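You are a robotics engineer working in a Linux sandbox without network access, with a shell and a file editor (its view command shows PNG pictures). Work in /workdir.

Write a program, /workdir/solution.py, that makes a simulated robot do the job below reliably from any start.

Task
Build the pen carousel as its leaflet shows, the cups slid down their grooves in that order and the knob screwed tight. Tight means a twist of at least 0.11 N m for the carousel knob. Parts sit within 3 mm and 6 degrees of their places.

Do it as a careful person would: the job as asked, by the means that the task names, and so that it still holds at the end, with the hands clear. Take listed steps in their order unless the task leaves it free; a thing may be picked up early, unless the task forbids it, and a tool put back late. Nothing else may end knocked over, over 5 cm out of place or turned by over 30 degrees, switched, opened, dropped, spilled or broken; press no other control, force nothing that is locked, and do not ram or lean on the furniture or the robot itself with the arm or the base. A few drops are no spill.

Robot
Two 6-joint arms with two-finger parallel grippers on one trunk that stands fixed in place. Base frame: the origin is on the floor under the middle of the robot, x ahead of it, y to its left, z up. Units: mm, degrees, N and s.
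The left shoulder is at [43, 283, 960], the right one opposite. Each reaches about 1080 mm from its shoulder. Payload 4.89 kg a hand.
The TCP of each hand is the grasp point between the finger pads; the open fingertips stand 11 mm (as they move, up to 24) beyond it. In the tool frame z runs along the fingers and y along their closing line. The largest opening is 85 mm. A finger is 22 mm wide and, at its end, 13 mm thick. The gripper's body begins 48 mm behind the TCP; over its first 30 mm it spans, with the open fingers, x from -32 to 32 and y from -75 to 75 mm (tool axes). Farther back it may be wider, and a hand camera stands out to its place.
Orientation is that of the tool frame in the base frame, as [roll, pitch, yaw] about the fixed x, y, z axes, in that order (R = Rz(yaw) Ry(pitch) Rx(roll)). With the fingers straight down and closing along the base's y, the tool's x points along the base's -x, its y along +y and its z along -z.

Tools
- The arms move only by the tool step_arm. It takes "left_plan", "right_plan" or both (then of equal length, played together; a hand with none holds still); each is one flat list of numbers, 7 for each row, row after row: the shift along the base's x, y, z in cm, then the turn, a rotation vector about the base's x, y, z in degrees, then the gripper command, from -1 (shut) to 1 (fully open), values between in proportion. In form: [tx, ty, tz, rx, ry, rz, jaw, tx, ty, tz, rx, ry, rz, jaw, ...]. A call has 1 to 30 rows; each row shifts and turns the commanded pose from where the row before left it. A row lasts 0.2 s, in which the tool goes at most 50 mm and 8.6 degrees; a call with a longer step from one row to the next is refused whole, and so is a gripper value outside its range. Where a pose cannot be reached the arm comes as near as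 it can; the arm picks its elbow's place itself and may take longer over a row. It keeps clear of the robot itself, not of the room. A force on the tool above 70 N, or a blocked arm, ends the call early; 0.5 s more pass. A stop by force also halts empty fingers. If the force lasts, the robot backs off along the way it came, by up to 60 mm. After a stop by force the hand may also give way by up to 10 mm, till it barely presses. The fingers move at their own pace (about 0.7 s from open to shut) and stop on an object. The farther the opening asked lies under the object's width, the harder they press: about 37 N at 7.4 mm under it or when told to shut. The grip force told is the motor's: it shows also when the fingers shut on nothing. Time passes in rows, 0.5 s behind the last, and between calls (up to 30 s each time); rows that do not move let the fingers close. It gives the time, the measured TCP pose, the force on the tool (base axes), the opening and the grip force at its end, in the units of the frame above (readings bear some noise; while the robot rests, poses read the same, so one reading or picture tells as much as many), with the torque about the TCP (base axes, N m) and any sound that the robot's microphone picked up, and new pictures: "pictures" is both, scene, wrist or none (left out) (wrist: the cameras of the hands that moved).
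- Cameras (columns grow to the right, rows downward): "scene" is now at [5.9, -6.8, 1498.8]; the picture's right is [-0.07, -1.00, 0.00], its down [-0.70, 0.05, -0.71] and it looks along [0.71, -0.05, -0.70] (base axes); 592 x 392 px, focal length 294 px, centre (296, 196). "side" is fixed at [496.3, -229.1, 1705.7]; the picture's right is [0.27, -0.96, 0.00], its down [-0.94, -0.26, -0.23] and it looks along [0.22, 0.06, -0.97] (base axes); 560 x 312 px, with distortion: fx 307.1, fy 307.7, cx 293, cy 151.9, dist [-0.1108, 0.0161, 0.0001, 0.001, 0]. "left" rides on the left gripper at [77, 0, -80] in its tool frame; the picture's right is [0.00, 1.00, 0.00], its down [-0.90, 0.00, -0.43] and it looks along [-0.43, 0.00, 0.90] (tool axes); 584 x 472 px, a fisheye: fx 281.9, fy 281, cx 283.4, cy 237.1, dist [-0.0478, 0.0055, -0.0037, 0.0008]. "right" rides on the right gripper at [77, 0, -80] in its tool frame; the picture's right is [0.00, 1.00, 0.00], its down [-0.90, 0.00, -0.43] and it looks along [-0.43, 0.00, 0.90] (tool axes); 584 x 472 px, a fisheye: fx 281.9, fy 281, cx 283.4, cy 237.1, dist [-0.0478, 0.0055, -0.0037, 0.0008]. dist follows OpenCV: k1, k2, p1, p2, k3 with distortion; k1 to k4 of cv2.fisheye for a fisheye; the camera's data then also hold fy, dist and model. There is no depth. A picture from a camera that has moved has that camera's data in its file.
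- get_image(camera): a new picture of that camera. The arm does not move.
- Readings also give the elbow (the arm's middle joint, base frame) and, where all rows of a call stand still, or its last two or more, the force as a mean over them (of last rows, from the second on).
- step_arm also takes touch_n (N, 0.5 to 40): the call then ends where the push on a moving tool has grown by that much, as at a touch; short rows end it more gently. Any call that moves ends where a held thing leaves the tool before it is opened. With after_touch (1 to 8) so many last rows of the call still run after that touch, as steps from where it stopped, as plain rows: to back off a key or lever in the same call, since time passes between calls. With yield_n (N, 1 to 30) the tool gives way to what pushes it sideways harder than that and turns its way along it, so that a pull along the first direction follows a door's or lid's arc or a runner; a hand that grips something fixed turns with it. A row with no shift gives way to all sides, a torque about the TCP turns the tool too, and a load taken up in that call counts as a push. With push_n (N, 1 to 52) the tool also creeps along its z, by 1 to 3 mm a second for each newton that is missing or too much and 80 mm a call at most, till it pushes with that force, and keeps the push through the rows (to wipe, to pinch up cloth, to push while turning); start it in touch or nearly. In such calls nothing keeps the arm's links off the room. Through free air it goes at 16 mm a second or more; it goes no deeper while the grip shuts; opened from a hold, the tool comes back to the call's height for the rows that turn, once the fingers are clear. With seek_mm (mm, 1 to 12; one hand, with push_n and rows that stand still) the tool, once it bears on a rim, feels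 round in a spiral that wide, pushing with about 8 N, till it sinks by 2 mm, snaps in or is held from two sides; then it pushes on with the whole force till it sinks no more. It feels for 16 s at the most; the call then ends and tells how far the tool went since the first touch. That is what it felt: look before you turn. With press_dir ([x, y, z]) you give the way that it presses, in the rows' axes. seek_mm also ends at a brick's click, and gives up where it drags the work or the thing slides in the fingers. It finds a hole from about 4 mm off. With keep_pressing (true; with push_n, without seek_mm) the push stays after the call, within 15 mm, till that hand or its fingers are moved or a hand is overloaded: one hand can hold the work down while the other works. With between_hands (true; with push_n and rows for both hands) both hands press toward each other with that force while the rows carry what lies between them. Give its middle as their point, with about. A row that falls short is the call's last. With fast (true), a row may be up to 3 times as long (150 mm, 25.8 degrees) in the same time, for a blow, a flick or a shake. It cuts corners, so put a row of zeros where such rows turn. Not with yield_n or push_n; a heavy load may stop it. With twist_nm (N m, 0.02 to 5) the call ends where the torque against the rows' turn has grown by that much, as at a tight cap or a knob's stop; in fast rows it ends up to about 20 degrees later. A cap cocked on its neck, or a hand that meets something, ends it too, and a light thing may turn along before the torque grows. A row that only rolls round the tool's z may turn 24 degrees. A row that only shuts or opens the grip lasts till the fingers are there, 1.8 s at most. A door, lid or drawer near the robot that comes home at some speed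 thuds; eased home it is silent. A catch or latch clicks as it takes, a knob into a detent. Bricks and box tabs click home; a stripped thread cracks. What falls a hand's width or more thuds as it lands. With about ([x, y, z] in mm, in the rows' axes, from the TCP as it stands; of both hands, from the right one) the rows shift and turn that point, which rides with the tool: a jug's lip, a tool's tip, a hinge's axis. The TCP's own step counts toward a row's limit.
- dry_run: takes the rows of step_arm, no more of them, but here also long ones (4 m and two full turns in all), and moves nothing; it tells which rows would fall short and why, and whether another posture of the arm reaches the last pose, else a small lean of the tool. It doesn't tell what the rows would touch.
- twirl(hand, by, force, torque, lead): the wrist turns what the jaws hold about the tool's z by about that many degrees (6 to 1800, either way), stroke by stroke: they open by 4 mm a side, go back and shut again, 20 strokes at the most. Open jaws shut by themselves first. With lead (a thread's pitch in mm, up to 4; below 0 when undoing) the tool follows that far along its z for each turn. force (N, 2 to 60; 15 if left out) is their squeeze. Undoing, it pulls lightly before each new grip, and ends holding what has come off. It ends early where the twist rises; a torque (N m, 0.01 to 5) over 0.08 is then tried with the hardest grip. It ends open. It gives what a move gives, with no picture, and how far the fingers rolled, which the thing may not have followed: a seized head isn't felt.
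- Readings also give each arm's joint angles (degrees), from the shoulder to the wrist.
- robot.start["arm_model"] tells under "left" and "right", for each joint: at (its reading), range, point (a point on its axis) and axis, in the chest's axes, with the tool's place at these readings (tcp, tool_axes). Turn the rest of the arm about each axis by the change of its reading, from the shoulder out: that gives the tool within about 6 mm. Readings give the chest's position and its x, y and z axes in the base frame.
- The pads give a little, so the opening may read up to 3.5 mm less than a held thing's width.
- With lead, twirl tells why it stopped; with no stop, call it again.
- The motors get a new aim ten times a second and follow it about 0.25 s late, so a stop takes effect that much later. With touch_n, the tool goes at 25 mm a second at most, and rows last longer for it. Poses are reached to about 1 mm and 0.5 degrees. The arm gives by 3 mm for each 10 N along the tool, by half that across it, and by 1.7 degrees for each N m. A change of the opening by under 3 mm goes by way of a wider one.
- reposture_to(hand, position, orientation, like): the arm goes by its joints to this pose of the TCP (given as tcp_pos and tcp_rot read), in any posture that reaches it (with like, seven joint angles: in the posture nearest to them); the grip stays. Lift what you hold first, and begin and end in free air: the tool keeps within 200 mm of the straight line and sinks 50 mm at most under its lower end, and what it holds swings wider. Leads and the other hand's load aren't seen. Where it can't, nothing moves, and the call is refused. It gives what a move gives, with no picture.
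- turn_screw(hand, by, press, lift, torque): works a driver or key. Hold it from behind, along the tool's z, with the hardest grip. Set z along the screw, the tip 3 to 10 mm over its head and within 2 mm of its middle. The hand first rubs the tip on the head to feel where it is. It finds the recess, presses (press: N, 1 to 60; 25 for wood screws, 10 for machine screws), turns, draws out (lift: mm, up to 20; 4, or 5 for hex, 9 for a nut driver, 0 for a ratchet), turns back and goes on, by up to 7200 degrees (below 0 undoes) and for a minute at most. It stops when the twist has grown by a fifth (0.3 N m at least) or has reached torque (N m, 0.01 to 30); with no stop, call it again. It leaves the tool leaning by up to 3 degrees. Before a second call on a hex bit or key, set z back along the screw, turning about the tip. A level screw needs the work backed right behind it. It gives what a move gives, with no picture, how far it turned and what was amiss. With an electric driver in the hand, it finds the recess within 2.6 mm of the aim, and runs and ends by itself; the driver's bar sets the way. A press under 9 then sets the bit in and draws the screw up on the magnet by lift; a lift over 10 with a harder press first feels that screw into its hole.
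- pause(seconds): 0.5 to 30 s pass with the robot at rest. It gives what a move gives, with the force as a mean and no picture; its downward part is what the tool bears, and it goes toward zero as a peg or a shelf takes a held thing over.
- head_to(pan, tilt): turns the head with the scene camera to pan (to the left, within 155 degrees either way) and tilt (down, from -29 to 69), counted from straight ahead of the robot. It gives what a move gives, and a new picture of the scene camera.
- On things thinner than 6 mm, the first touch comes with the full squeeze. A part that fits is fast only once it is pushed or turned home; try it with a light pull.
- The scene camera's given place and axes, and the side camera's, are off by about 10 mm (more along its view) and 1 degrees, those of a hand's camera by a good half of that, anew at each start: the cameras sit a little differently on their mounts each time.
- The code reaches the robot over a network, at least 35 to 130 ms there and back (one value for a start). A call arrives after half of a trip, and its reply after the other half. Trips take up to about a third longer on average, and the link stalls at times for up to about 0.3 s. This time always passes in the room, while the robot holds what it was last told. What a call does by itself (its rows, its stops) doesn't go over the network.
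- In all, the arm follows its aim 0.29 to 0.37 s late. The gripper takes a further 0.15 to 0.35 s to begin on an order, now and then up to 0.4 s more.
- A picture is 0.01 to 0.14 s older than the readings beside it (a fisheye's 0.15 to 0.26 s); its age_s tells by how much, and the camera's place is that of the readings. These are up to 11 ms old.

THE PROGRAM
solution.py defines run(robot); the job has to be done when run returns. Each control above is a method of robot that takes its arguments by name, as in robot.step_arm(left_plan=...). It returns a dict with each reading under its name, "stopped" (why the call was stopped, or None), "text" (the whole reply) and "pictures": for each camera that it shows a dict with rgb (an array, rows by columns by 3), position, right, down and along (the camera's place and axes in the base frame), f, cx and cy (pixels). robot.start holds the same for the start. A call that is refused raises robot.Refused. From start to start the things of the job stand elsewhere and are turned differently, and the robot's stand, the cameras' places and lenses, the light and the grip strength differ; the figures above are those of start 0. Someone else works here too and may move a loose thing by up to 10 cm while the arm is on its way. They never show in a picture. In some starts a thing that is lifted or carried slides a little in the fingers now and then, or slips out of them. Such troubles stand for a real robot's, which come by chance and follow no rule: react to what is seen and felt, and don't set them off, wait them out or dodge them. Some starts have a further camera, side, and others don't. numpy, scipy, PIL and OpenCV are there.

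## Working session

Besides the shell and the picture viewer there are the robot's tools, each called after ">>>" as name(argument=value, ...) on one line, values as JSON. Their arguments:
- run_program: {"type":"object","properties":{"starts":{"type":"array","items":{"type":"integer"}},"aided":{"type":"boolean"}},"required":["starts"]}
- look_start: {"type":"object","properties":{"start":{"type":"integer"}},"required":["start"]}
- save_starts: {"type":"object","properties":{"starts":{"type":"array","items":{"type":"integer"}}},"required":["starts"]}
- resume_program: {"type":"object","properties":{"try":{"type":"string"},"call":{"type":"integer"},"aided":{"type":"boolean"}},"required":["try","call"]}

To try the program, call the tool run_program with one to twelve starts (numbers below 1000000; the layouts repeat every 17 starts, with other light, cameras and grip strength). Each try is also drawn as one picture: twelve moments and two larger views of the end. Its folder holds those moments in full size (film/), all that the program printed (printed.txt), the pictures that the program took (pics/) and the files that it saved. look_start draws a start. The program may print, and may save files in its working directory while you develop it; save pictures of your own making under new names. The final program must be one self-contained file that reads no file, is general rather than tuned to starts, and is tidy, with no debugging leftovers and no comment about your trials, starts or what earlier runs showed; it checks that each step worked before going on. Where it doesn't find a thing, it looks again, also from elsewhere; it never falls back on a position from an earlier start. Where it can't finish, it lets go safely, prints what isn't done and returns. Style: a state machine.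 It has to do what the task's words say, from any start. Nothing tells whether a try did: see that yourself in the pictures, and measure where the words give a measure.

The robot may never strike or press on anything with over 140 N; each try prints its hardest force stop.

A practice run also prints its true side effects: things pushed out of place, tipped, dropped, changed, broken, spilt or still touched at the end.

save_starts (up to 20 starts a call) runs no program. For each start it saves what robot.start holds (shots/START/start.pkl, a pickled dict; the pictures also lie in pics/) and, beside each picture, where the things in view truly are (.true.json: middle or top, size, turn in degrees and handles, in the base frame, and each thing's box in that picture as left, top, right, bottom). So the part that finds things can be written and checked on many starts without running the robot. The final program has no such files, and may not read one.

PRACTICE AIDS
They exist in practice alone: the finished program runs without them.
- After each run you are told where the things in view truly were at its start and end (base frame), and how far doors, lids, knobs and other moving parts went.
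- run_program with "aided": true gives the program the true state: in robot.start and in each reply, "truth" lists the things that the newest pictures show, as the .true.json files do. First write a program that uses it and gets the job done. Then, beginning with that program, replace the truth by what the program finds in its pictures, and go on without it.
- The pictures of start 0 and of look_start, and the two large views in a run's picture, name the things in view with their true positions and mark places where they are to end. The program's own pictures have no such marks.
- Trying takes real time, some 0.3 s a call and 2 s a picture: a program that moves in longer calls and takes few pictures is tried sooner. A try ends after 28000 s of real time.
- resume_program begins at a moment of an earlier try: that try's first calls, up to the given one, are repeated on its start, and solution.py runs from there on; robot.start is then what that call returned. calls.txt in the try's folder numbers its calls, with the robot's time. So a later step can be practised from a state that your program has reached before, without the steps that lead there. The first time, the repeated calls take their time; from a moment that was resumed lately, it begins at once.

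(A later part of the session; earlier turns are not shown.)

```bash
cd /workdir && ls src dev runs && wc -l src/*.py && cat src/a_geometry.py src/b_shapes.py
```

```text
dev:
a.png
b.png
base.py
cam.py
collect.py
common.py
data.py
dims.py
fit_left.png
fit_right.png
l.txt
lay.py
lay2.py
leaf.py
lib_.py
mount10.pkl
mount11.pkl
mount13.pkl
mount15.pkl
mount4.pkl
mount5.pkl
mount6.pkl
mount7.pkl
mount8.pkl
mount9.pkl
o1.txt
o2.txt
ov.py
rec.py
scenes0.png
scenes1.png
sh.py
t_col.py
t_det.py
t_dims.py
t_dims2.py
t_tongue.py
tile.py
vis0.py

runs:
002_start0
003_start0
004_start0
005_start0
006_start0
007_start0
008_start0
008_start1
008_start17
008_start2
008_start3
009_start0
010_start0
011_start0
012_start0
013_start0
013_start1
014_start0
014_start2
015_start10
015_start11
015_start13
015_start15
015_start4
015_start5
015_start6
015_start7
015_start8
015_start9

src:
a_geometry.py
b_shapes.py
c_vision.py
d_arm.py
e_table.py
f_plan.py
  242 src/a_geometry.py
  125 src/b_shapes.py
  251 src/c_vision.py
  142 src/d_arm.py
  166 src/e_table.py
  158 src/f_plan.py
 1084 total
"""Builds the pen carousel: ring, turntable, the four cups in the leaflet's order, then the knob.

The parts are found and measured by fitting their outlines to the pictures of the hand cameras,
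whose mounts are calibrated on the way. A state machine looks, picks the next step from what it
sees, does it with guarded moves and looks again. Units: mm, degrees, N; base frame.
"""
import itertools
from dataclasses import dataclass, field
from functools import cached_property, lru_cache

import cv2
import numpy as np
from scipy import ndimage
from scipy.spatial import ConvexHull
from scipy.spatial.transform import Rotation

# ------------------------------------------------------------------ geometry

UP = np.array([0.0, 0.0, 1.0])


def unit(vectors):
    vectors = np.asarray(vectors, float)
    return vectors / np.maximum(np.linalg.norm(vectors, axis=-1, keepdims=True), 1e-9)


def turn(vector):
    return Rotation.from_rotvec(vector, degrees=True).as_matrix()


def spin(angle):
    return turn([0, 0, angle])


def turn_vector(matrix):
    return Rotation.from_matrix(matrix).as_rotvec(degrees=True)


def wrap(angle):
    return (angle + 180) % 360 - 180


def direction(vector):
    return np.degrees(np.arctan2(vector[1], vector[0]))


def circle_points(count):
    angles = np.arange(count) * 2 * np.pi / count
    return np.stack([np.cos(angles), np.sin(angles), np.zeros(count)], 1)


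def grid(*axes):
    return np.stack(np.meshgrid(*axes, indexing="ij"), -1).reshape(-1, len(axes))


class Pose:
    def __init__(self, p=(0, 0, 0), R=np.eye(3)):
        self.p, self.R = np.array(p, float), np.array(R, float)

    def __matmul__(self, other):
        return Pose(self.world(other.p), self.R @ other.R)

    def inverse(self):
        return Pose(-self.p @ self.R, self.R.T)

    def world(self, points):
        return np.asarray(points) @ self.R.T + self.p

    def local(self, points):
        return (np.asarray(points) - self.p) @ self.R

    def shifted(self, shift):
        return Pose(self.p + shift, self.R)

    def nudged(self, step):
        """Shifted by step[:3] and turned about its own origin by step[3:]."""
        return Pose(self.p + step[:3], turn(step[3:]) @ self.R)

    def step_from(self, other):
        return np.r_[self.p - other.p, turn_vector(self.R @ other.R.T)]

    @property
    def tilt(self):
        return np.degrees(np.arccos(np.clip(self.R[2, 2], -1, 1)))


class Solid:
    """The convex hull of some corners, with points along its edges."""

    def __init__(self, corners, colour=None):
        self.corners, self.colour = np.asarray(corners, float), colour
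        hull = ConvexHull(self.corners)
        self.planes = np.unique(hull.equations.round(4), axis=0)
        self.triangles = self.corners[hull.simplices]
        points = [self.corners]
        for face, others in enumerate(hull.neighbors):
            for k, other in enumerate(others):
                if other > face and hull.equations[face, :3] @ hull.equations[other, :3] < 0.999:
                    a, b = np.delete(self.triangles[face], k, 0)
                    points.append(np.linspace(a, b, int(np.linalg.norm(b - a) / 10) + 2)[1:-1])
        self.skin = np.vstack(points)


def box(xs, ys, zs, colour=None):
    return Solid(grid(xs, ys, zs), colour)


def drum(radius, bottom, top, colour=None):
    rim = radius * circle_points(16 if radius > 25 else 8)
    return Solid(np.vstack([rim + bottom * UP, rim + top * UP]), colour)


def edge_rows(centres, tangents, radius, facing, spread):
    """Samples of a rounded edge. It shows where a line of sight grazes it within spread of
    the way it is facing; with no spread it is a crease, which shows from all sides."""
    def column(value, width):
        return np.broadcast_to(value, (len(centres), width))
    limit = -2 if spread is None else np.cos(np.radians(spread))
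    return np.vstack([
        np.hstack([centres, column(side * tangents, 3), column(radius, 1), column(facing, 3), column(limit, 1)])
        for side in ((1,) if spread is None else (1, -1))])


def straight_edge(a, b, radius=0.0, facing=UP, spread=None):
    a, b = np.array(a, float), np.array(b, float)
    centres = np.linspace(a, b, int(np.linalg.norm(b - a) / 3) + 2)
    return edge_rows(centres, unit(b - a), radius, unit(facing), spread)


def rod_edge(radius, bottom, top):
    return straight_edge(bottom * UP, top * UP, radius, spread=180)


def rim_edge(radius, height, fillet, outward=1, upward=1, spread=45):
    radial = circle_points(int(16 + radius))
    centres = radial * (radius - outward * fillet) + UP * (height - upward * fillet)
    return edge_rows(centres, np.cross(UP, radial), fillet, unit(outward * radial + upward * UP), spread)


class Shape:
    """Solids, which hide things and must be kept clear of, and the edges that show in pictures."""

    def __init__(self, solids, edges=()):
        self.solids = list(solids)
        self.edges = np.vstack([np.zeros((0, 11)), *edges])

    def __add__(self, other):
        return Shape(self.solids + other.solids, [self.edges, other.edges])

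    def placed(self, pose):
        edges = self.edges.copy()
        edges[:, :3] = pose.world(edges[:, :3])
        edges[:, 3:6] = edges[:, 3:6] @ pose.R.T
        edges[:, 7:10] = edges[:, 7:10] @ pose.R.T
        return Shape([Solid(pose.world(s.corners), s.colour) for s in self.solids], [edges])

    @cached_property
    def planes(self):
        most = max(len(s.planes) for s in self.solids)
        return np.array([s.planes[np.arange(most) % len(s.planes)] for s in self.solids], np.float32)

    @cached_property
    def skin(self):
        return np.vstack([s.skin for s in self.solids])

    @cached_property
    def middle(self):
        return (self.skin.min(0) + self.skin.max(0)) / 2

    @cached_property
    def radius(self):
        return np.linalg.norm(self.skin - self.middle, axis=1).max()

    @cached_property
    def faces(self):
        """Points spread evenly over the surface, and the colour of each."""
        triangles = np.vstack([s.triangles for s in self.solids])
        colours = np.array([s.colour for s in self.solids for _ in s.triangles])
        sides = triangles[:, 1:] - triangles[:, :1]
        areas = np.linalg.norm(np.cross(sides[:, 0], sides[:, 1]), axis=1)
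        chance = np.random.default_rng(0)
        chosen = chance.choice(len(areas), 150, p=areas / areas.sum())
        points = np.einsum("nk,nkd->nd", chance.dirichlet([1, 1, 1], len(chosen)), triangles[chosen])
        return points, colours[chosen]

    def heights(self, points):
        return (self.planes[..., :3] @ np.asarray(points, np.float32).T) + self.planes[..., 3:]

    def distance(self, points):
        return self.heights(points).max(1).min(0)

    def hides(self, points, eye, skin=0.9):
        """Which points a solid hides from the eye; its outer skin counts as clear."""
        near, far = self.heights(points) + skin, self.heights([eye]) + skin
        crossing = near / np.where(np.abs(near - far) < 1e-6, -1e-6, near - far)
        enter = np.where(near > far + 1e-6, crossing, 0).max(1)
        leave = np.where(near > far + 1e-6, 1, crossing).min(1)
        return (np.maximum(enter, 0) < np.minimum(leave, 1)).any(0)

    def outline(self, eye):
        """The points of the edges that show from the eye, and their tangents."""
        centres, tangents, radii, facing, limits = np.split(self.edges, [3, 6, 7, 10], 1)
        rays = centres - eye
        rays -= (rays * tangents).sum(1, keepdims=True) * tangents
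        lean = np.minimum(radii / np.maximum(np.linalg.norm(rays, axis=1, keepdims=True), 1e-6), 0.9)
        normals = np.cross(tangents, unit(rays)) * np.sqrt(1 - lean ** 2) - unit(rays) * lean
        shown = (normals * facing).sum(1) >= limits[:, 0]
        points, tangents = (centres + radii * normals)[shown], tangents[shown]
        free = ~self.hides(points, eye)
        return points[free], tangents[free]


@dataclass(eq=False)
class Body:
    shape: Shape
    pose: Pose

    @property
    def middle(self):
        return self.pose.world(self.shape.middle)

    @property
    def skin(self):
        return self.pose.world(self.shape.skin)

    def at(self, pose):
        return Body(self.shape, pose)

    def distance(self, points):
        """The least distance to any of the points; distances over 40 count as 40."""
        points = points[np.linalg.norm(points - self.middle, axis=1) < self.shape.radius + 40]
        return min(40, self.shape.distance(self.pose.local(points)).min()) if len(points) else 40

    def gap(self, other):
        if np.linalg.norm(self.middle - other.middle) > self.shape.radius + other.shape.radius + 40:
            return 40
        return min(self.distance(other.skin), other.distance(self.skin))

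    def hides(self, points, eye, skin=0.9):
        return self.shape.hides(self.pose.local(points), self.pose.local(eye), skin)


# ------------------------------------------------------------------ the kit and the gripper
# Each part's origin lies in the middle of its underside.

FOOT_RADIUS, FOOT_TOP, POST_TOP = 70.0, 16.0, 151.0
RING_RADIUS, RING_HEIGHT = 20.9, 8.7
PLATE_RADIUS, PLATE_TOP, HUB_HALF, HUB_TOP, SLEEVE_RADIUS, SLEEVE_TOP = 83.6, 4.5, 25.8, 59.6, 10.7, 112.0
CUP_HALF, TONGUE_OUT, TONGUE_HALF, TONGUE_TOP, CUP_ORBIT = 24.8, 30.9, 7.85, 55.0, 51.0
KNOB_RADIUS, KNOB_HEIGHT, KNOB_SEAT, THREAD_PITCH = 15.9, 25.2, 138.0, 1.25
CUP_HEIGHTS = {"red": 100.0, "yellow": 88.0, "teal": 76.0, "blue": 64.0}   # counter-clockwise from above
QUARTERS = [spin(90 * k) for k in range(4)]


def foot_shape():
    return Shape(
        [drum(FOOT_RADIUS, 0, FOOT_TOP, "grey"), drum(5, FOOT_TOP, POST_TOP, "grey")],
        [rim_edge(FOOT_RADIUS, 13.2, 0), rim_edge(FOOT_RADIUS, 3, 0, upward=-1),
         rod_edge(4.85, FOOT_TOP + 10, 137), rod_edge(4, 141, POST_TOP - 2), rim_edge(4, POST_TOP, 0.8)])


def ring_shape():
    return Shape(
        [drum(RING_RADIUS, 0, RING_HEIGHT, "brass")],
        [rim_edge(20.75, RING_HEIGHT, 0, spread=None), rim_edge(RING_RADIUS, 0, 0.5, upward=-1),
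         rim_edge(5.7, RING_HEIGHT, 0, spread=None)])


def turntable_shape():
    a = HUB_HALF
    edges = [rim_edge(PLATE_RADIUS, PLATE_TOP, 0, spread=None),
             rod_edge(SLEEVE_RADIUS, HUB_TOP + 3, SLEEVE_TOP - 3), rim_edge(SLEEVE_RADIUS, SLEEVE_TOP, 1),
             rim_edge(5.2, SLEEVE_TOP, 0, spread=None)]
    for Q in QUARTERS:
        edges += [straight_edge(Q @ [a, a, 7], Q @ [a, a, HUB_TOP - 2], 0, Q @ [1, 1, 0], 45),
                  straight_edge(Q @ [a - 6, -5, HUB_TOP], Q @ [a - 6, 5, HUB_TOP])]
        for side in (1, -1):
            edges += [straight_edge(Q @ [a, side * 9, HUB_TOP], Q @ [a, side * (a - 2), HUB_TOP]),
                      straight_edge(Q @ [a, side * 5.6, 8], Q @ [a, side * 5.6, HUB_TOP - 3])]
    return Shape([drum(PLATE_RADIUS, 0, PLATE_TOP, "white"), box([-a, a], [-a, a], [0, HUB_TOP], "white"),
                  drum(SLEEVE_RADIUS, HUB_TOP, SLEEVE_TOP, "white")], edges)


def cup_shape(colour):
    """A cup without its tongue: it looks the same from its four sides."""
    top, a, corner, fillet, wall = CUP_HEIGHTS[colour], CUP_HALF, 5.0, 0.8, 2.9
    b, outer, inner = a - corner, a - fillet, a - wall + fillet
    edges = []
    for Q in QUARTERS:
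        edges.append(straight_edge(Q @ [b, b, 4], Q @ [b, b, top - 4], corner, Q @ [1, 1, 0], 45))
        for x, z, facing in ((outer, top - fillet, [1, 0, 1]), (inner, top - fillet, [-1, 0, 1]),
                             (outer, 2.2, [1, 0, -1])):
            edges.append(straight_edge(Q @ [x, 1 - b, z], Q @ [x, b - 1, z], fillet, Q @ facing, 45))
    corners = [Q @ [a, side * (a - 3), z] for Q in QUARTERS for side in (1, -1) for z in (0, top)]
    return Shape([Solid(corners, colour)], edges)


@lru_cache(maxsize=None)
def tongue_shape(colour):
    """The dovetail on a cup's -x side."""
    x, y = -TONGUE_OUT, TONGUE_HALF
    return Shape([box([x, -CUP_HALF], [-y, y], [0, TONGUE_TOP], colour)],
                 [straight_edge([x, side * y, 8], [x, side * y, TONGUE_TOP - 2]) for side in (1, -1)]
                 + [straight_edge([x, 2 - y, TONGUE_TOP], [x, y - 2, TONGUE_TOP])])


def knob_shape():
    return Shape(
        [drum(KNOB_RADIUS, 7, KNOB_HEIGHT, "black"), drum(10, 0, 7, "black")],
        [rod_edge(KNOB_RADIUS, 9, KNOB_HEIGHT - 3), rod_edge(10, 1, 6), rim_edge(14.2, KNOB_HEIGHT, 0, spread=None),
         rim_edge(KNOB_RADIUS, 6.4, 2, upward=-1), rim_edge(10, 0, 0.3, upward=-1)])


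@dataclass(eq=False)
class Part:
    name: str
    plain: Shape          # its shape while it is not known which way it faces
    period: int           # the turn after which that shape looks the same again; 0 if it is round
    width: float          # between the pads
    grip: float           # the height of the point that the pads hold
    depth: float          # how far the fingertips go past that point
    entry: float = 0.0    # its height over the table where it meets its mate
    seat: Pose = None     # its place in the foot's frame
    body: Body = None     # where it was seen last
    lost: bool = True
    votes: np.ndarray = None    # for a cup whose tongue is still sought

    @property
    def is_cup(self):
        return self.name.endswith("cup")

    @property
    def colour(self):
        return self.plain.solids[0].colour


def kit():
    """The parts in the leaflet's order."""
    plate = FOOT_TOP + RING_HEIGHT
    cups = [Part(colour + " cup", cup_shape(colour), 90, 2 * CUP_HALF, height - 14, 14, plate + HUB_TOP,
                 Pose(R=Q) @ Pose([CUP_ORBIT, 0, plate + PLATE_TOP]))
            for Q, (colour, height) in zip(QUARTERS, CUP_HEIGHTS.items())]
    return [Part("foot", foot_shape(), 0, 10, POST_TOP - 18, 20),
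            Part("ring", ring_shape(), 0, 2 * RING_RADIUS, RING_HEIGHT / 2, 10, POST_TOP, Pose(FOOT_TOP * UP)),
            Part("turntable", turntable_shape(), 90, 2 * SLEEVE_RADIUS, SLEEVE_TOP - 18, 20, POST_TOP, Pose(plate * UP)),
            *cups,
            Part("knob", knob_shape(), 0, 2 * KNOB_RADIUS, 16, 12, POST_TOP, Pose(KNOB_SEAT * UP))]


def fingertip(opening):
    """How far the fingertips stand beyond the TCP; they swing out as the gripper shuts."""
    return np.sqrt(57.15 ** 2 - (opening / 2 - 5.1) ** 2) - 32.2


@lru_cache(maxsize=None)
def gripper_shape(opening, trim=0):
    """Camera, plug, body, palm and fingers in the tool frame; trim shortens the fingertips."""
    tip, inner = fingertip(opening), opening / 2
    solids = [box([30, 92], [-16, 16], [-105, -66]), box([-62, -30], [-25, 25], [-105, -68]),
              drum(40, -190, -80), box([-32, 32], [-42, 42], [-80, -48])]
    for side in (1, -1):
        solids.append(box([-11, 11], [side * inner, side * (inner + 13)], [tip - 38, tip - trim]))
        profile = [(inner, tip - 38), (inner + 14, tip - 32), (inner + 34, tip - 44), (72, -62), (72, -95), (10, -62)]
        solids.append(Solid([(x, side * y, z) for x in (-18, 18) for y, z in profile]))
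    return Shape(solids)
```

```bash
cd /workdir && cat src/c_vision.py
```

```text
# ------------------------------------------------------------------ pictures

WORK_AREA = ((540, 1080), (-560, 380))    # x and y of the table that the hands can serve
MIDDLE_OF_TABLE = grid(np.arange(680, 900, 12), np.arange(-330, 200, 12), [0])
HUES = {"red": 4, "brass": 41, "yellow": 45, "teal": 175, "blue": 225}
SHADES = {"black": (0.85, 0.5), "grey": (1.05, 0.65), "white": (0.95, 1.4)}    # brightness: not yet, fully


def ramp(values, low, high):
    return np.clip((values - low) / (high - low), 0, 1)


def sample(image, pixels):
    """The image at the pixels, of any leading shape; zero outside it."""
    shape = (*pixels.shape[:-1], *image.shape[2:])
    if not pixels.size:
        return np.zeros(shape, np.float32)
    rows = pixels.reshape(len(pixels), -1, 2).astype(np.float32)
    return cv2.remap(image, rows, None, cv2.INTER_LINEAR).reshape(shape)


@dataclass(eq=False)
class Mount:
    """A hand camera's pose in the tool frame."""
    pose: Pose


class View:
    """A hand camera's picture, with the pose of the tool that took it."""

    def __init__(self, picture, pose, mount, opening, table):
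        self.picture, self.pose, self.mount, self.table = picture, pose, mount, table
        self.hiding = [Body(Shape(gripper_shape(round(opening)).solids[3:]), pose)]
        self.colour_maps = {}

    @property
    def camera(self):
        return self.pose @ self.mount.pose

    @cached_property
    def image(self):
        return cv2.GaussianBlur(self.picture["rgb"].astype(np.float32), (0, 0), 0.6)

    @cached_property
    def grain(self):
        """The edges' directions as doubled angles: length 1 at a clear edge, 0 on a plain face."""
        levels = cv2.GaussianBlur(np.sqrt(self.image + 8), (0, 0), 0.6)
        gx, gy = cv2.Sobel(levels, -1, 1, 0), cv2.Sobel(levels, -1, 0, 1)
        xx, yy, xy = (gx * gx).sum(2), (gy * gy).sum(2), (gx * gy).sum(2)
        return np.dstack([xx - yy, 2 * xy]) / (xx + yy + 1.5)[..., None]

    @cached_property
    def hsv(self):
        """The picture's colours, balanced so that the table is grey and has brightness 1."""
        points = MIDDLE_OF_TABLE + self.table * UP
        colours = sample(self.image, self.pixels(points[self.shows(points)]))
        colours = colours[np.ptp(colours, axis=1) < 0.25 * colours.max(1, initial=1)]
        grey = np.median(colours, 0) if len(colours) > 20 else np.full(3, 120)
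        return cv2.cvtColor((self.image / grey).astype(np.float32), cv2.COLOR_RGB2HSV)

    def colour_map(self, colour):
        """How well each pixel has the colour, from 0 to 1."""
        if colour not in self.colour_maps:
            hue, saturation, value = cv2.split(self.hsv)
            if colour in HUES:
                match = ramp(np.abs(wrap(hue - HUES[colour])), 22, 12) * ramp(saturation, 0.28, 0.45)
            else:
                match = ramp(value, *SHADES[colour]) * ramp(saturation, 0.3, 0.18)
            self.colour_maps[colour] = match
        return self.colour_maps[colour]

    def pixels(self, points):
        x, y, z = np.moveaxis(self.camera.local(points), -1, 0)
        lens, off_axis = self.picture, np.sqrt(x * x + y * y) + 1e-9
        angle = np.arctan2(off_axis, z)
        scale = angle * np.polyval([*lens["dist"][::-1], 1], angle ** 2) / off_axis
        return np.stack([lens["cx"] + lens["f"] * x * scale, lens["cy"] + lens["fy"] * y * scale], -1)

    def pixel_slopes(self, points):
        """How the points' pixels change per millimetre along x, y and z."""
        return (self.pixels(points + 0.1 * np.eye(3)[:, None]) - self.pixels(points)) / 0.1

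    def shows(self, points, others=()):
        """Which points lie in the picture, hidden neither by the fingers nor by the other bodies."""
        eye, pixels = self.camera.p, self.pixels(points)
        size = np.array(self.picture["rgb"].shape[1::-1])
        shown = (np.abs(pixels - size / 2) < size / 2 - 6).all(1)
        shown &= np.linalg.norm(pixels - size / 2, axis=1) < 0.47 * size[0]
        shown &= self.camera.local(points)[:, 2] > 20
        for body in (*self.hiding, *others):
            shown[shown] = ~body.hides(points[shown], eye, skin=0.2)
        return shown

    def outline(self, body, others=()):
        """The points of the body's edges that should show, their pixels and the normals there."""
        points, tangents = body.shape.outline(body.pose.local(self.camera.p))
        points, tangents = body.pose.world(points), tangents @ body.pose.R.T
        shown = self.shows(points, others)
        points, tangents = points[shown], tangents[shown]
        pixels = self.pixels(points)
        along = unit(self.pixels(points + 0.1 * tangents) - pixels)
        return points, pixels, along[:, ::-1] * [1, -1]

    def agreement(self, pixels, normals):
        """How well the picture has edges with these normals at the pixels, from -1 to 1."""
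        doubled = np.stack([normals[:, 0] ** 2 - normals[:, 1] ** 2, 2 * normals[:, 0] * normals[:, 1]], 1)
        grain = sample(self.grain, pixels)
        return grain[..., 0] * doubled[:, 0] + grain[..., 1] * doubled[:, 1]

    def nearest_edges(self, pixels, normals, reach):
        """How far along each normal the likeliest edge lies, and how strong it is."""
        offsets = np.arange(-reach - 1, reach + 1.01, 0.5)
        line = pixels[:, None] + offsets[:, None] * normals[:, None]
        beside = (normals[:, ::-1] * [1, -1])[:, None]
        profile = sum(sample(self.image, line + k * beside) for k in (-1, 0, 1)) / 3
        slope, offsets = np.linalg.norm(profile[:, 2:] - profile[:, :-2], axis=-1), offsets[2:-2]
        left, centre, right = slope[:, :-2], slope[:, 1:-1], slope[:, 2:]
        merit = (centre > left) * (centre >= right) * np.sqrt(centre) * np.exp(-(offsets / reach) ** 2)
        best = np.arange(len(pixels)), merit.argmax(1)
        bend = np.minimum(left[best] - 2 * centre[best] + right[best], -1e-6)
        between = np.clip(0.25 * (left[best] - right[best]) / bend, -0.25, 0.25)
        return offsets[best[1]] + between, centre[best] * (merit[best] > 0)


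class Prior:
    """Where a pose is expected, with the spread of its three shifts and three turns about the axes."""

    def __init__(self, pose, spread, axes=np.eye(3)):
        scale = np.kron(np.eye(2), axes.T) / np.array(spread, float)[:, None]
        self.pose, self.weight = pose, scale.T @ scale


def edge_equations(view, body, reach, others):
    """The pixel distances from a body's outline to the picture's edges, their weights, and how
    they change with the poses of the body, the tool and the camera's mount. With a long reach,
    the outline first slides as a whole to where it suits the picture best."""
    points, pixels, normals = view.outline(body, others)
    slide, trust = np.zeros(2), 1.0
    if reach > 3 and len(points):
        slides = grid(*[np.arange(-reach, reach + 1)] * 2)
        scores = view.agreement(pixels[::3] + slides[:, None], normals[::3]).mean(1)
        slide, trust, reach = slides[scores.argmax()], ramp(scores.max(), 0.2, 0.5), 3
    misses, strength = view.nearest_edges(pixels + slide, normals, reach)
    weights = trust * ramp(strength, 2, 15) / (1 + (misses / (0.4 * reach)) ** 2) / (0.45 * reach) ** 2
    misses += normals @ slide
    slopes = (view.pixel_slopes(points) * normals).sum(-1).T

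    def change(origin, axes=np.eye(3)):
        return np.hstack([slopes @ axes, np.radians(np.cross(points - origin, slopes)) @ axes])
    return misses, weights, {body: change(body.pose.p), view: -change(view.pose.p),
                             view.mount: -change(view.camera.p, view.pose.R)}


def fit(bodies, views, priors, reaches=(3, 3, 2, 2, 1.5, 1.5), others=()):
    """Moves all that has a prior (bodies, views, mounts) until the outlines lie on the edges."""
    slots = {thing: slice(6 * k, 6 * k + 6) for k, thing in enumerate(priors)}
    for reach in reaches:
        normal, pull = np.zeros((6 * len(slots),) * 2), np.zeros(6 * len(slots))
        for thing, prior in priors.items():
            normal[slots[thing], slots[thing]] += prior.weight
            pull[slots[thing]] += prior.weight @ prior.pose.step_from(thing.pose)
        for view, body in itertools.product(views, bodies):
            rest = [other for other in (*bodies, *others) if other is not body]
            misses, weights, changes = edge_equations(view, body, reach, rest)
            free = [(slots[thing], change) for thing, change in changes.items() if thing in slots]
            for rows, change in free:
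                pull[rows] += change.T @ (weights * misses)
                for columns, other in free:
                    normal[rows, columns] += change.T @ (weights[:, None] * other)
        step = np.linalg.solve(normal, pull)
        for thing, slot in slots.items():
            thing.pose = thing.pose.nudged(step[slot])


def search(shape, poses, shifts, views, others=(), each_alone=False):
    """For each pose, its best shift by the agreement of the outline: (agreement, pose), best first.
    Views that are not calibrated yet each choose a shift alone."""
    found = []
    for pose in poses:
        sums, count = [], 10
        for view in views:
            points, pixels, normals = view.outline(Body(shape, pose), others)
            some = slice(0, None, len(points) // 70 + 1)
            moved = pixels[some] + np.tensordot(shifts, view.pixel_slopes(points[some]), 1)
            sums.append(view.agreement(moved, normals[some]).sum(1))
            count += len(points[some])
        if each_alone:
            score, shift = np.max(sums, 1).sum(), np.median(shifts[np.argmax(sums, 1)], 0)
        else:
            score, shift = np.sum(sums, 0).max(), shifts[np.sum(sums, 0).argmax()]
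        found.append((score / count, pose.shifted(shift)))
    return sorted(found, key=lambda entry: -entry[0])


def support(body, views, others=()):
    """How well the pictures show the body's outline and its colours, each about 0 to 1."""
    edges, colours = [np.zeros(10)], [np.zeros(3)]
    points, names = body.pose.world(body.shape.faces[0]), body.shape.faces[1]
    for view in views:
        _, pixels, normals = view.outline(body, others)
        edges.append(view.agreement(pixels, normals))
        shown = view.shows(points, (body, *others))
        for colour in set(names):
            colours.append(sample(view.colour_map(colour), view.pixels(points[shown & (names == colour)])))
    return np.concatenate(edges).mean(), np.concatenate(colours).mean()


def blobs(shape, views, table, count):
    """The places on the table where the shape's colours stand out most from their surroundings."""
    xs, ys = (np.arange(*span, 9.0) for span in WORK_AREA)
    places = grid(xs, ys, [table]).astype(np.float32)
    outermost = np.argsort(-np.linalg.norm(shape.faces[0][:, :2], axis=1))[:60:2]
    points, names = shape.faces[0][outermost] * [0.85, 0.85, 1], shape.faces[1][outermost]
    around = (np.linalg.norm(shape.skin[:, :2], axis=1).max() + 12) * circle_points(12)
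    total, seen = np.zeros(len(places)), np.full(len(places), 0.7)
    for view in views:
        shown = view.shows(places + shape.middle)
        seen += shown
        for colour in set(names):
            inside, outside = (sample(view.colour_map(colour), view.pixels(places[shown, None] + offsets)).mean(1)
                               for offsets in (points[names == colour], around))
            total[shown] += (inside - outside) * np.mean(names == colour)
    contrast = (total / seen).reshape(len(xs), len(ys))
    peaks = np.flatnonzero((contrast == ndimage.maximum_filter(contrast, 7)) & (contrast > 0.08))
    return places[peaks[np.argsort(-contrast.flat[peaks])[:count]]].astype(float)


def tongue_votes(cup, colour, views, others):
    """For each side of a cup, how clearly the views show a tongue there (above 0) or none (below)."""
    votes = np.zeros(4)
    ridge = grid([1.5 - TONGUE_OUT], np.linspace(-6, 6, 4), np.linspace(8, TONGUE_TOP - 3, 12))
    for view in views:
        own = view.outline(cup)[1]
        if len(own) < 20:
            continue
        hull = cv2.convexHull(view.pixels(cup.skin).astype(np.float32))
        sight = cup.middle - view.camera.p
        weight = ramp(np.linalg.norm(sight), 600, 300) * ramp(np.linalg.norm(unit(sight)[:2]), 0.25, 0.45)
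        for side, Q in enumerate(QUARTERS):
            tongue = Body(tongue_shape(colour), cup.pose @ Pose(R=Q))
            _, pixels, normals = view.outline(tongue, (cup, *others))
            apart = np.linalg.norm(pixels[:, None] - own, axis=2).min(1) > 3.5
            creases = view.agreement(pixels[apart], normals[apart]) - 0.33
            points = tongue.pose.world(ridge)
            pixels = view.pixels(points[view.shows(points, (cup, *others))])
            beside = np.array([cv2.pointPolygonTest(hull, tuple(pixel), True) < -1.2 for pixel in pixels], bool)
            bulge = sample(view.colour_map(colour), pixels[beside]) - 0.5
            votes[side] += weight * (creases.sum() / max(len(creases), 25) + bulge.sum() / max(len(bulge), 20))
    return votes
```

```bash
cd /workdir && cat src/d_arm.py src/e_table.py
```

```text
# ------------------------------------------------------------------ the arms

FINGERS_DOWN = np.diag([-1.0, 1.0, -1.0])
WIDE_OPEN = 85
ARM_RADIUS = 62          # of the wrist's housings and the forearm
MOST_ROLL = 168          # of the last joint, either way


class Trouble(Exception):
    """A step did not go as planned."""


def tool_pose(position, heading, pitch=0.0):
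    """Fingers down with the camera behind them along the heading, pitched to point ahead."""
    return Pose(position, spin(heading) @ turn([0, -pitch, 0]) @ FINGERS_DOWN)


class Arm:
    def __init__(self, robot, name, readings):
        self.robot, self.name, self.readings = robot, name, readings
        self.opening = WIDE_OPEN
        self.parked = False
        self.load = None     # the held part's body, in the tool frame
        model, picture = readings["arm_model"][name], readings["pictures"][name]
        points, axes, tcp = np.array(model["point"]), np.array(model["axis"]), np.array(model["tcp"])
        self.shoulder = points[0] + readings["chest position"]
        self.length = sum(np.linalg.norm(np.cross(points[j] - points[i], axes[1])) for i, j in ((1, 3), (3, 4)))
        self.side_offset = (points[6] - points[0]) @ axes[1]
        self.wrist_length = abs((points[6] - points[5]) @ axes[5])
        self.hand_length = abs((tcp - points[5]) @ axes[6])
        axes = Rotation.from_matrix(np.transpose([picture[key] for key in ("right", "down", "along")]))
        self.mount = Mount(self.tool.inverse() @ Pose(picture["position"], axes.as_matrix()))
        self.lens = picture

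    @property
    def tool(self):
        angles = Rotation.from_euler("xyz", self.readings[self.name + "_tcp_rot"], degrees=True)
        return Pose(self.readings[self.name + "_tcp_pos"], angles.as_matrix())

    @property
    def width(self):
        return self.readings[self.name + "_gripper_width"]

    @property
    def force(self):
        return np.array(self.readings[self.name + "_wrist_force"])

    @property
    def side(self):
        return np.sign(self.shoulder[1])

    def carried(self, tool):
        """The bodies that the hand would hold at that pose."""
        return [self.load.at(tool @ self.load.pose)] if self.load else []

    def posture(self, tool):
        """The reach to spare, the last joint's angle, the arm's azimuth and points in wrist and forearm."""
        along = tool.R[:, 2]
        wrist = tool.p - self.hand_length * along - self.shoulder
        azimuth = direction(wrist) - np.degrees(np.arcsin(self.side_offset / max(np.hypot(*wrist[:2]), 200)))
        across = spin(azimuth)[:, 1]
        forward = unit(np.cross(along, across))
        bend = wrist - self.wrist_length * forward
        forearm = bend - self.side_offset * across
        roll = direction([-tool.R[:, 0] @ forward, -tool.R[:, 1] @ forward])
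        points = self.shoulder + np.array([wrist, bend, forearm, 0.88 * forearm, 0.76 * forearm])
        return self.length - np.linalg.norm(forearm), roll, azimuth, points

    def spare(self, tool):
        return self.posture(tool)[0]

    def reaches(self, tool, spare=6):
        left, roll, _, _ = self.posture(tool)
        return left > spare and abs(roll) < MOST_ROLL

    def drawn_in(self, tool):
        """The pose, brought nearer to the shoulder if it is out of reach."""
        while self.spare(tool) < 6:
            tool = tool.shifted(4 * unit((self.shoulder - tool.p) * [1, 1, 0]))
        return tool

    def line(self, start, goal, stride, twist=8):
        """Poses along a straight way that turns the way round which the last joint allows."""
        def heading(tool):
            azimuth = self.posture(tool)[2]
            return azimuth + wrap(direction(tool.R[:, 1]) - 90 - azimuth)
        swing = heading(goal) - heading(start)
        rest = turn_vector(spin(-swing) @ goal.R @ start.R.T)
        count = int(max(np.linalg.norm(goal.p - start.p) / stride, (abs(swing) + np.linalg.norm(rest)) / twist)) + 1
        return [Pose(start.p + t * (goal.p - start.p), spin(t * swing) @ turn(t * rest) @ start.R)
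                for t in np.linspace(0, 1, count + 1)]

    def call(self, control, **arguments):
        reply = getattr(self.robot, control)(**arguments)
        self.readings.update(reply)
        return reply["stopped"] or ""

    def play(self, steps, **options):
        """Runs the steps as rows; tells whether a touch ended them."""
        jaw = 2 * self.opening / WIDE_OPEN - 1
        rows = [[*(step[:3] / 10), *step[3:], jaw] for step in steps]
        for first in range(0, len(rows), 30):
            plan = [float(value) for row in rows[first:first + 30] for value in row]
            stopped = self.call("step_arm", **{self.name + "_plan": plan}, **options)
            if "as much as was asked" in stopped:
                return True
            if stopped:
                raise Trouble(stopped)
        return False

    def move(self, goal, stride=45, **options):
        poses = self.line(self.tool, goal, stride)
        return self.play([b.step_from(a) for a, b in zip(poses, poses[1:])], **options)

    def settle(self, goal):
        """Corrects the pose until it reads right to about half a millimetre sideways."""
        for _ in range(4):
            if np.linalg.norm((self.tool.p - goal.p)[:2]) < 0.55 and abs(self.tool.p[2] - goal.p[2]) < 1.5:
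                break
            self.move(goal, stride=10)

    def set_opening(self, opening):
        if opening != self.opening:
            self.opening = opening
            self.play([np.zeros(6)])

    def look(self, table):
        self.call("pause", seconds=0.5)
        picture = self.robot.get_image(camera=self.name)["pictures"][self.name]
        return View(picture, self.tool, self.mount, self.width, table)

    def imagine(self, tool):
        """A view from that pose, good only for telling what would show."""
        return View(self.lens, tool, self.mount, self.width, None)

    def viewpoint(self, target, distance, heading, pitch):
        """The tool pose from which the camera sees the target clear of the fingers."""
        tool = tool_pose([0, 0, 0], heading, pitch)
        camera = tool @ self.mount.pose
        return tool.shifted(target - camera.world(distance * unit([0, 0.12, 1])))


# ------------------------------------------------------------------ what is known of the table

USUAL_TABLE_HEIGHT = 730.0    # a first guess; the survey measures it
STANDING = (15, 15, 0.4, 0.15, 0.15, 10)    # spreads of a part's pose
TUMBLED = (10, 10, 5, 10, 10, 10)


def square_of_shifts(reach, step=2.0):
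    return grid(*[np.arange(-reach, reach + 0.1, step)] * 2, [0])


def lying_turns(part):
    """The turns from upright in which a part can come to rest."""
    return [turn([0, 90, 0]), turn([180, 0, 0])] if part.is_cup or part.name == "knob" else []


def resting(shape, place, R, floor):
    """The pose with the shape's middle over the place and its lowest point on the floor."""
    return Pose([*(place - R @ shape.middle)[:2], floor - (shape.skin @ R[2]).min()], R)


def wedge(toward, start, slope, height, table):
    """Unknown ground that rises away from the parts, beyond start in the direction toward."""
    profile = [(start, 0), (start + slope * height, height), (start + 400, height), (start + 400, 0)]
    corners = [(x, y, table + z) for x, z in profile for y in (-1200, 1200)]
    return Body(Shape([Solid(corners)]), Pose(R=spin(toward)))


class Table:
    """The table's height, the growing carousel (base) and the parts that are still loose."""

    def __init__(self):
        self.height = USUAL_TABLE_HEIGHT
        self.base, *self.loose = kit()
        self.built = []
        self.footprints = np.zeros((0, 2))
        self.surroundings = []

    @property
    def parts(self):
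        return [self.base, *self.loose]

    def bodies(self, *but):
        return [part.body for part in self.parts if not part.lost and part not in but]

    def calibrate(self, views, mounts):
        """Finds the cameras' mounts, the table's height and the parts from views of them all."""
        priors = {mount: Prior(mount.pose, (6, 6, 9, 0.8, 0.8, 0.8)) for mount in mounts}
        priors.update({view: Prior(view.pose, (0.25, 0.25, 0.25, 0.03, 0.03, 0.03)) for view in views})

        def adjust(bodies, reaches):
            own = {body: Prior(body.pose, (20, 20, 10, 0.1, 0.1, 20)) for body in bodies}
            fit(bodies, views, {**priors, **own}, reaches)
            self.height = np.median([body.pose.p[2] for body in bodies])

        places = {part: blobs(part.plain, views, self.height, 4) for part in self.parts}
        rough = []
        for part in self.parts:
            if part.plain.radius > 40 and len(places[part]):
                poses = [Pose(place, R) for place in places[part][:2] for R in self.turns(part)]
                pose = search(part.plain, poses, square_of_shifts(21, 3), views, each_alone=True)[0][1]
                rough.append(Body(part.plain, pose))
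        if len(rough) < 3:
            raise Trouble("too few parts are in sight to calibrate the cameras")
        adjust(rough, (16, 10, 6, 4, 3, 2))
        found = [part for part in self.parts if self.locate(part, views, places[part])]
        if len(found) < 4:
            raise Trouble("the pictures do not agree with each other")
        adjust([part.body for part in found], (4, 3, 2, 1.5, 1.5))
        for part in found:
            self.put(part, part.body.pose.shifted((self.height - part.body.pose.p[2]) * UP), views)

    @staticmethod
    def turns(part):
        return [spin(angle) for angle in range(0, part.period or 1, 10)]

    def put(self, part, pose, views):
        """Takes note of a part that has been found anew."""
        part.body, part.lost = Body(part.plain, pose), False
        if part.is_cup:
            part.votes = tongue_votes(part.body, part.colour, views, self.bodies(part))
        self.footprints = np.vstack([self.footprints, part.body.skin[:, :2]])
        far, left, right = self.footprints[:, 0].max(), self.footprints[:, 1].max(), -self.footprints[:, 1].min()
        self.surroundings = [wedge(0, far + 15, 0.45, 280, self.height),
                             wedge(90, left + 30, 1, 115, self.height), wedge(-90, right + 30, 1, 115, self.height)]

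    def locate(self, part, views, places=None, tumbled=False):
        """Seeks a part all over the table, upright or also tumbled; tells whether it was found."""
        shape, others = part.plain, self.bodies(part)
        shifts = square_of_shifts(10 + shape.radius // 8 * 2)
        best, best_merit = None, 0
        for place in blobs(shape, views, self.height, 4) if places is None else places:
            trials = [([Pose([*place[:2], floor], R) for R in self.turns(part)], shifts, STANDING)
                      for floor in self.floors(part, place)]
            for lying in lying_turns(part) if tumbled else []:
                poses = [resting(shape, place, spin(angle) @ lying, self.height) for angle in range(0, 360, 10)]
                trials.append((poses, square_of_shifts(24), TUMBLED))
            for poses, steps, spread in trials:
                for _, pose in search(shape, poses, steps, views, others)[:1 if spread is STANDING else 4]:
                    body = Body(shape, pose)
                    fit([body], views, {body: Prior(pose, spread)}, others=others)
                    edges, colour = support(body, views, others)
                    if edges > 0.6 and colour > 0.35 and edges > best_merit:
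                        best, best_merit = body, edges
            if best_merit > 0.78 and not tumbled:
                break
        if best:
            self.put(part, best.pose, views)
        return best is not None

    def floors(self, part, place):
        """The heights on which a part may stand at a place: the table, or the carousel's disc."""
        if part is self.base or self.base.lost or np.hypot(*(place - self.base.body.pose.p)[:2]) > PLATE_RADIUS:
            return [self.height]
        return [self.height, self.height + FOOT_TOP + (RING_HEIGHT + PLATE_TOP) * (len(self.built) > 1)]

    def track(self, part, views, others=(), spread=None):
        """Measures a part near its last pose; tells whether it is still there."""
        body, others = part.body.at(part.body.pose), [*self.bodies(part), *others]
        spread = spread or (STANDING if body.pose.tilt < 2 else TUMBLED)
        fit([body], views, {body: Prior(body.pose, spread)}, (9, 4, 3, 2, 1.5, 1.5), others)
        edges, colour = support(body, views, others)
        part.lost = edges < 0.42
        if not part.lost:
            part.body = body
        return not part.lost

    def review(self, view, others=(), but=()):
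        """Marks as lost the parts that the view should show and does not."""
        for part in self.parts:
            if part.lost or part in but or np.linalg.norm(part.body.middle - view.camera.p) > 480:
                continue
            hiding = [*self.bodies(part), *others]
            whole = len(part.body.shape.outline(part.body.pose.local(view.camera.p))[0])
            if len(view.outline(part.body, hiding)[0]) > 0.7 * whole:
                part.lost = search(part.body.shape, [part.body.pose], square_of_shifts(3, 1), [view], hiding)[0][0] < 0.3

    def room(self, arm, tool, opening, carried=(), but=()):
        """The least gap, up to 40 mm, between an arm with its hand at that pose and anything else."""
        hand = [Body(gripper_shape(round(opening), trim=5), tool), *carried]
        links = arm.posture(tool)[3]
        gaps = [body.skin[:, 2].min() - self.height for body in hand] + [links[:, 2].min() - ARM_RADIUS - self.height]
        for body in self.bodies(*but) + self.surroundings:
            gaps += [body.gap(piece) for piece in hand]
            gaps.append(body.shape.distance(body.pose.local(links)).min() - ARM_RADIUS)
        return min(gaps)

    def places(self, radius):
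        """Points where a thing of that radius stands within the ground that the parts have covered."""
        points = grid(*(np.arange(*span, 12.0) for span in WORK_AREA))
        sides = ConvexHull(self.footprints).equations
        points = points[(points @ sides[:, :2].T + sides[:, 2]).max(1) < -radius]
        return np.c_[points, np.full(len(points), self.height)]

    def mounted(self, part, seat):
        """Adds the part to the carousel, whose frame turns so that the part has its own seat."""
        turned = seat @ part.seat.inverse()
        self.base.plain = self.base.plain.placed(turned.inverse()) + part.body.shape.placed(part.seat)
        self.base.body = Body(self.base.plain, self.base.body.pose @ turned)
        self.base.period = 360 if part.is_cup else max(self.base.period, part.period)
        if part.name == "turntable":
            self.base.width, self.base.grip, self.base.depth = 8, POST_TOP - 6, 5
        self.loose.remove(part)
        self.built.append(part)
```

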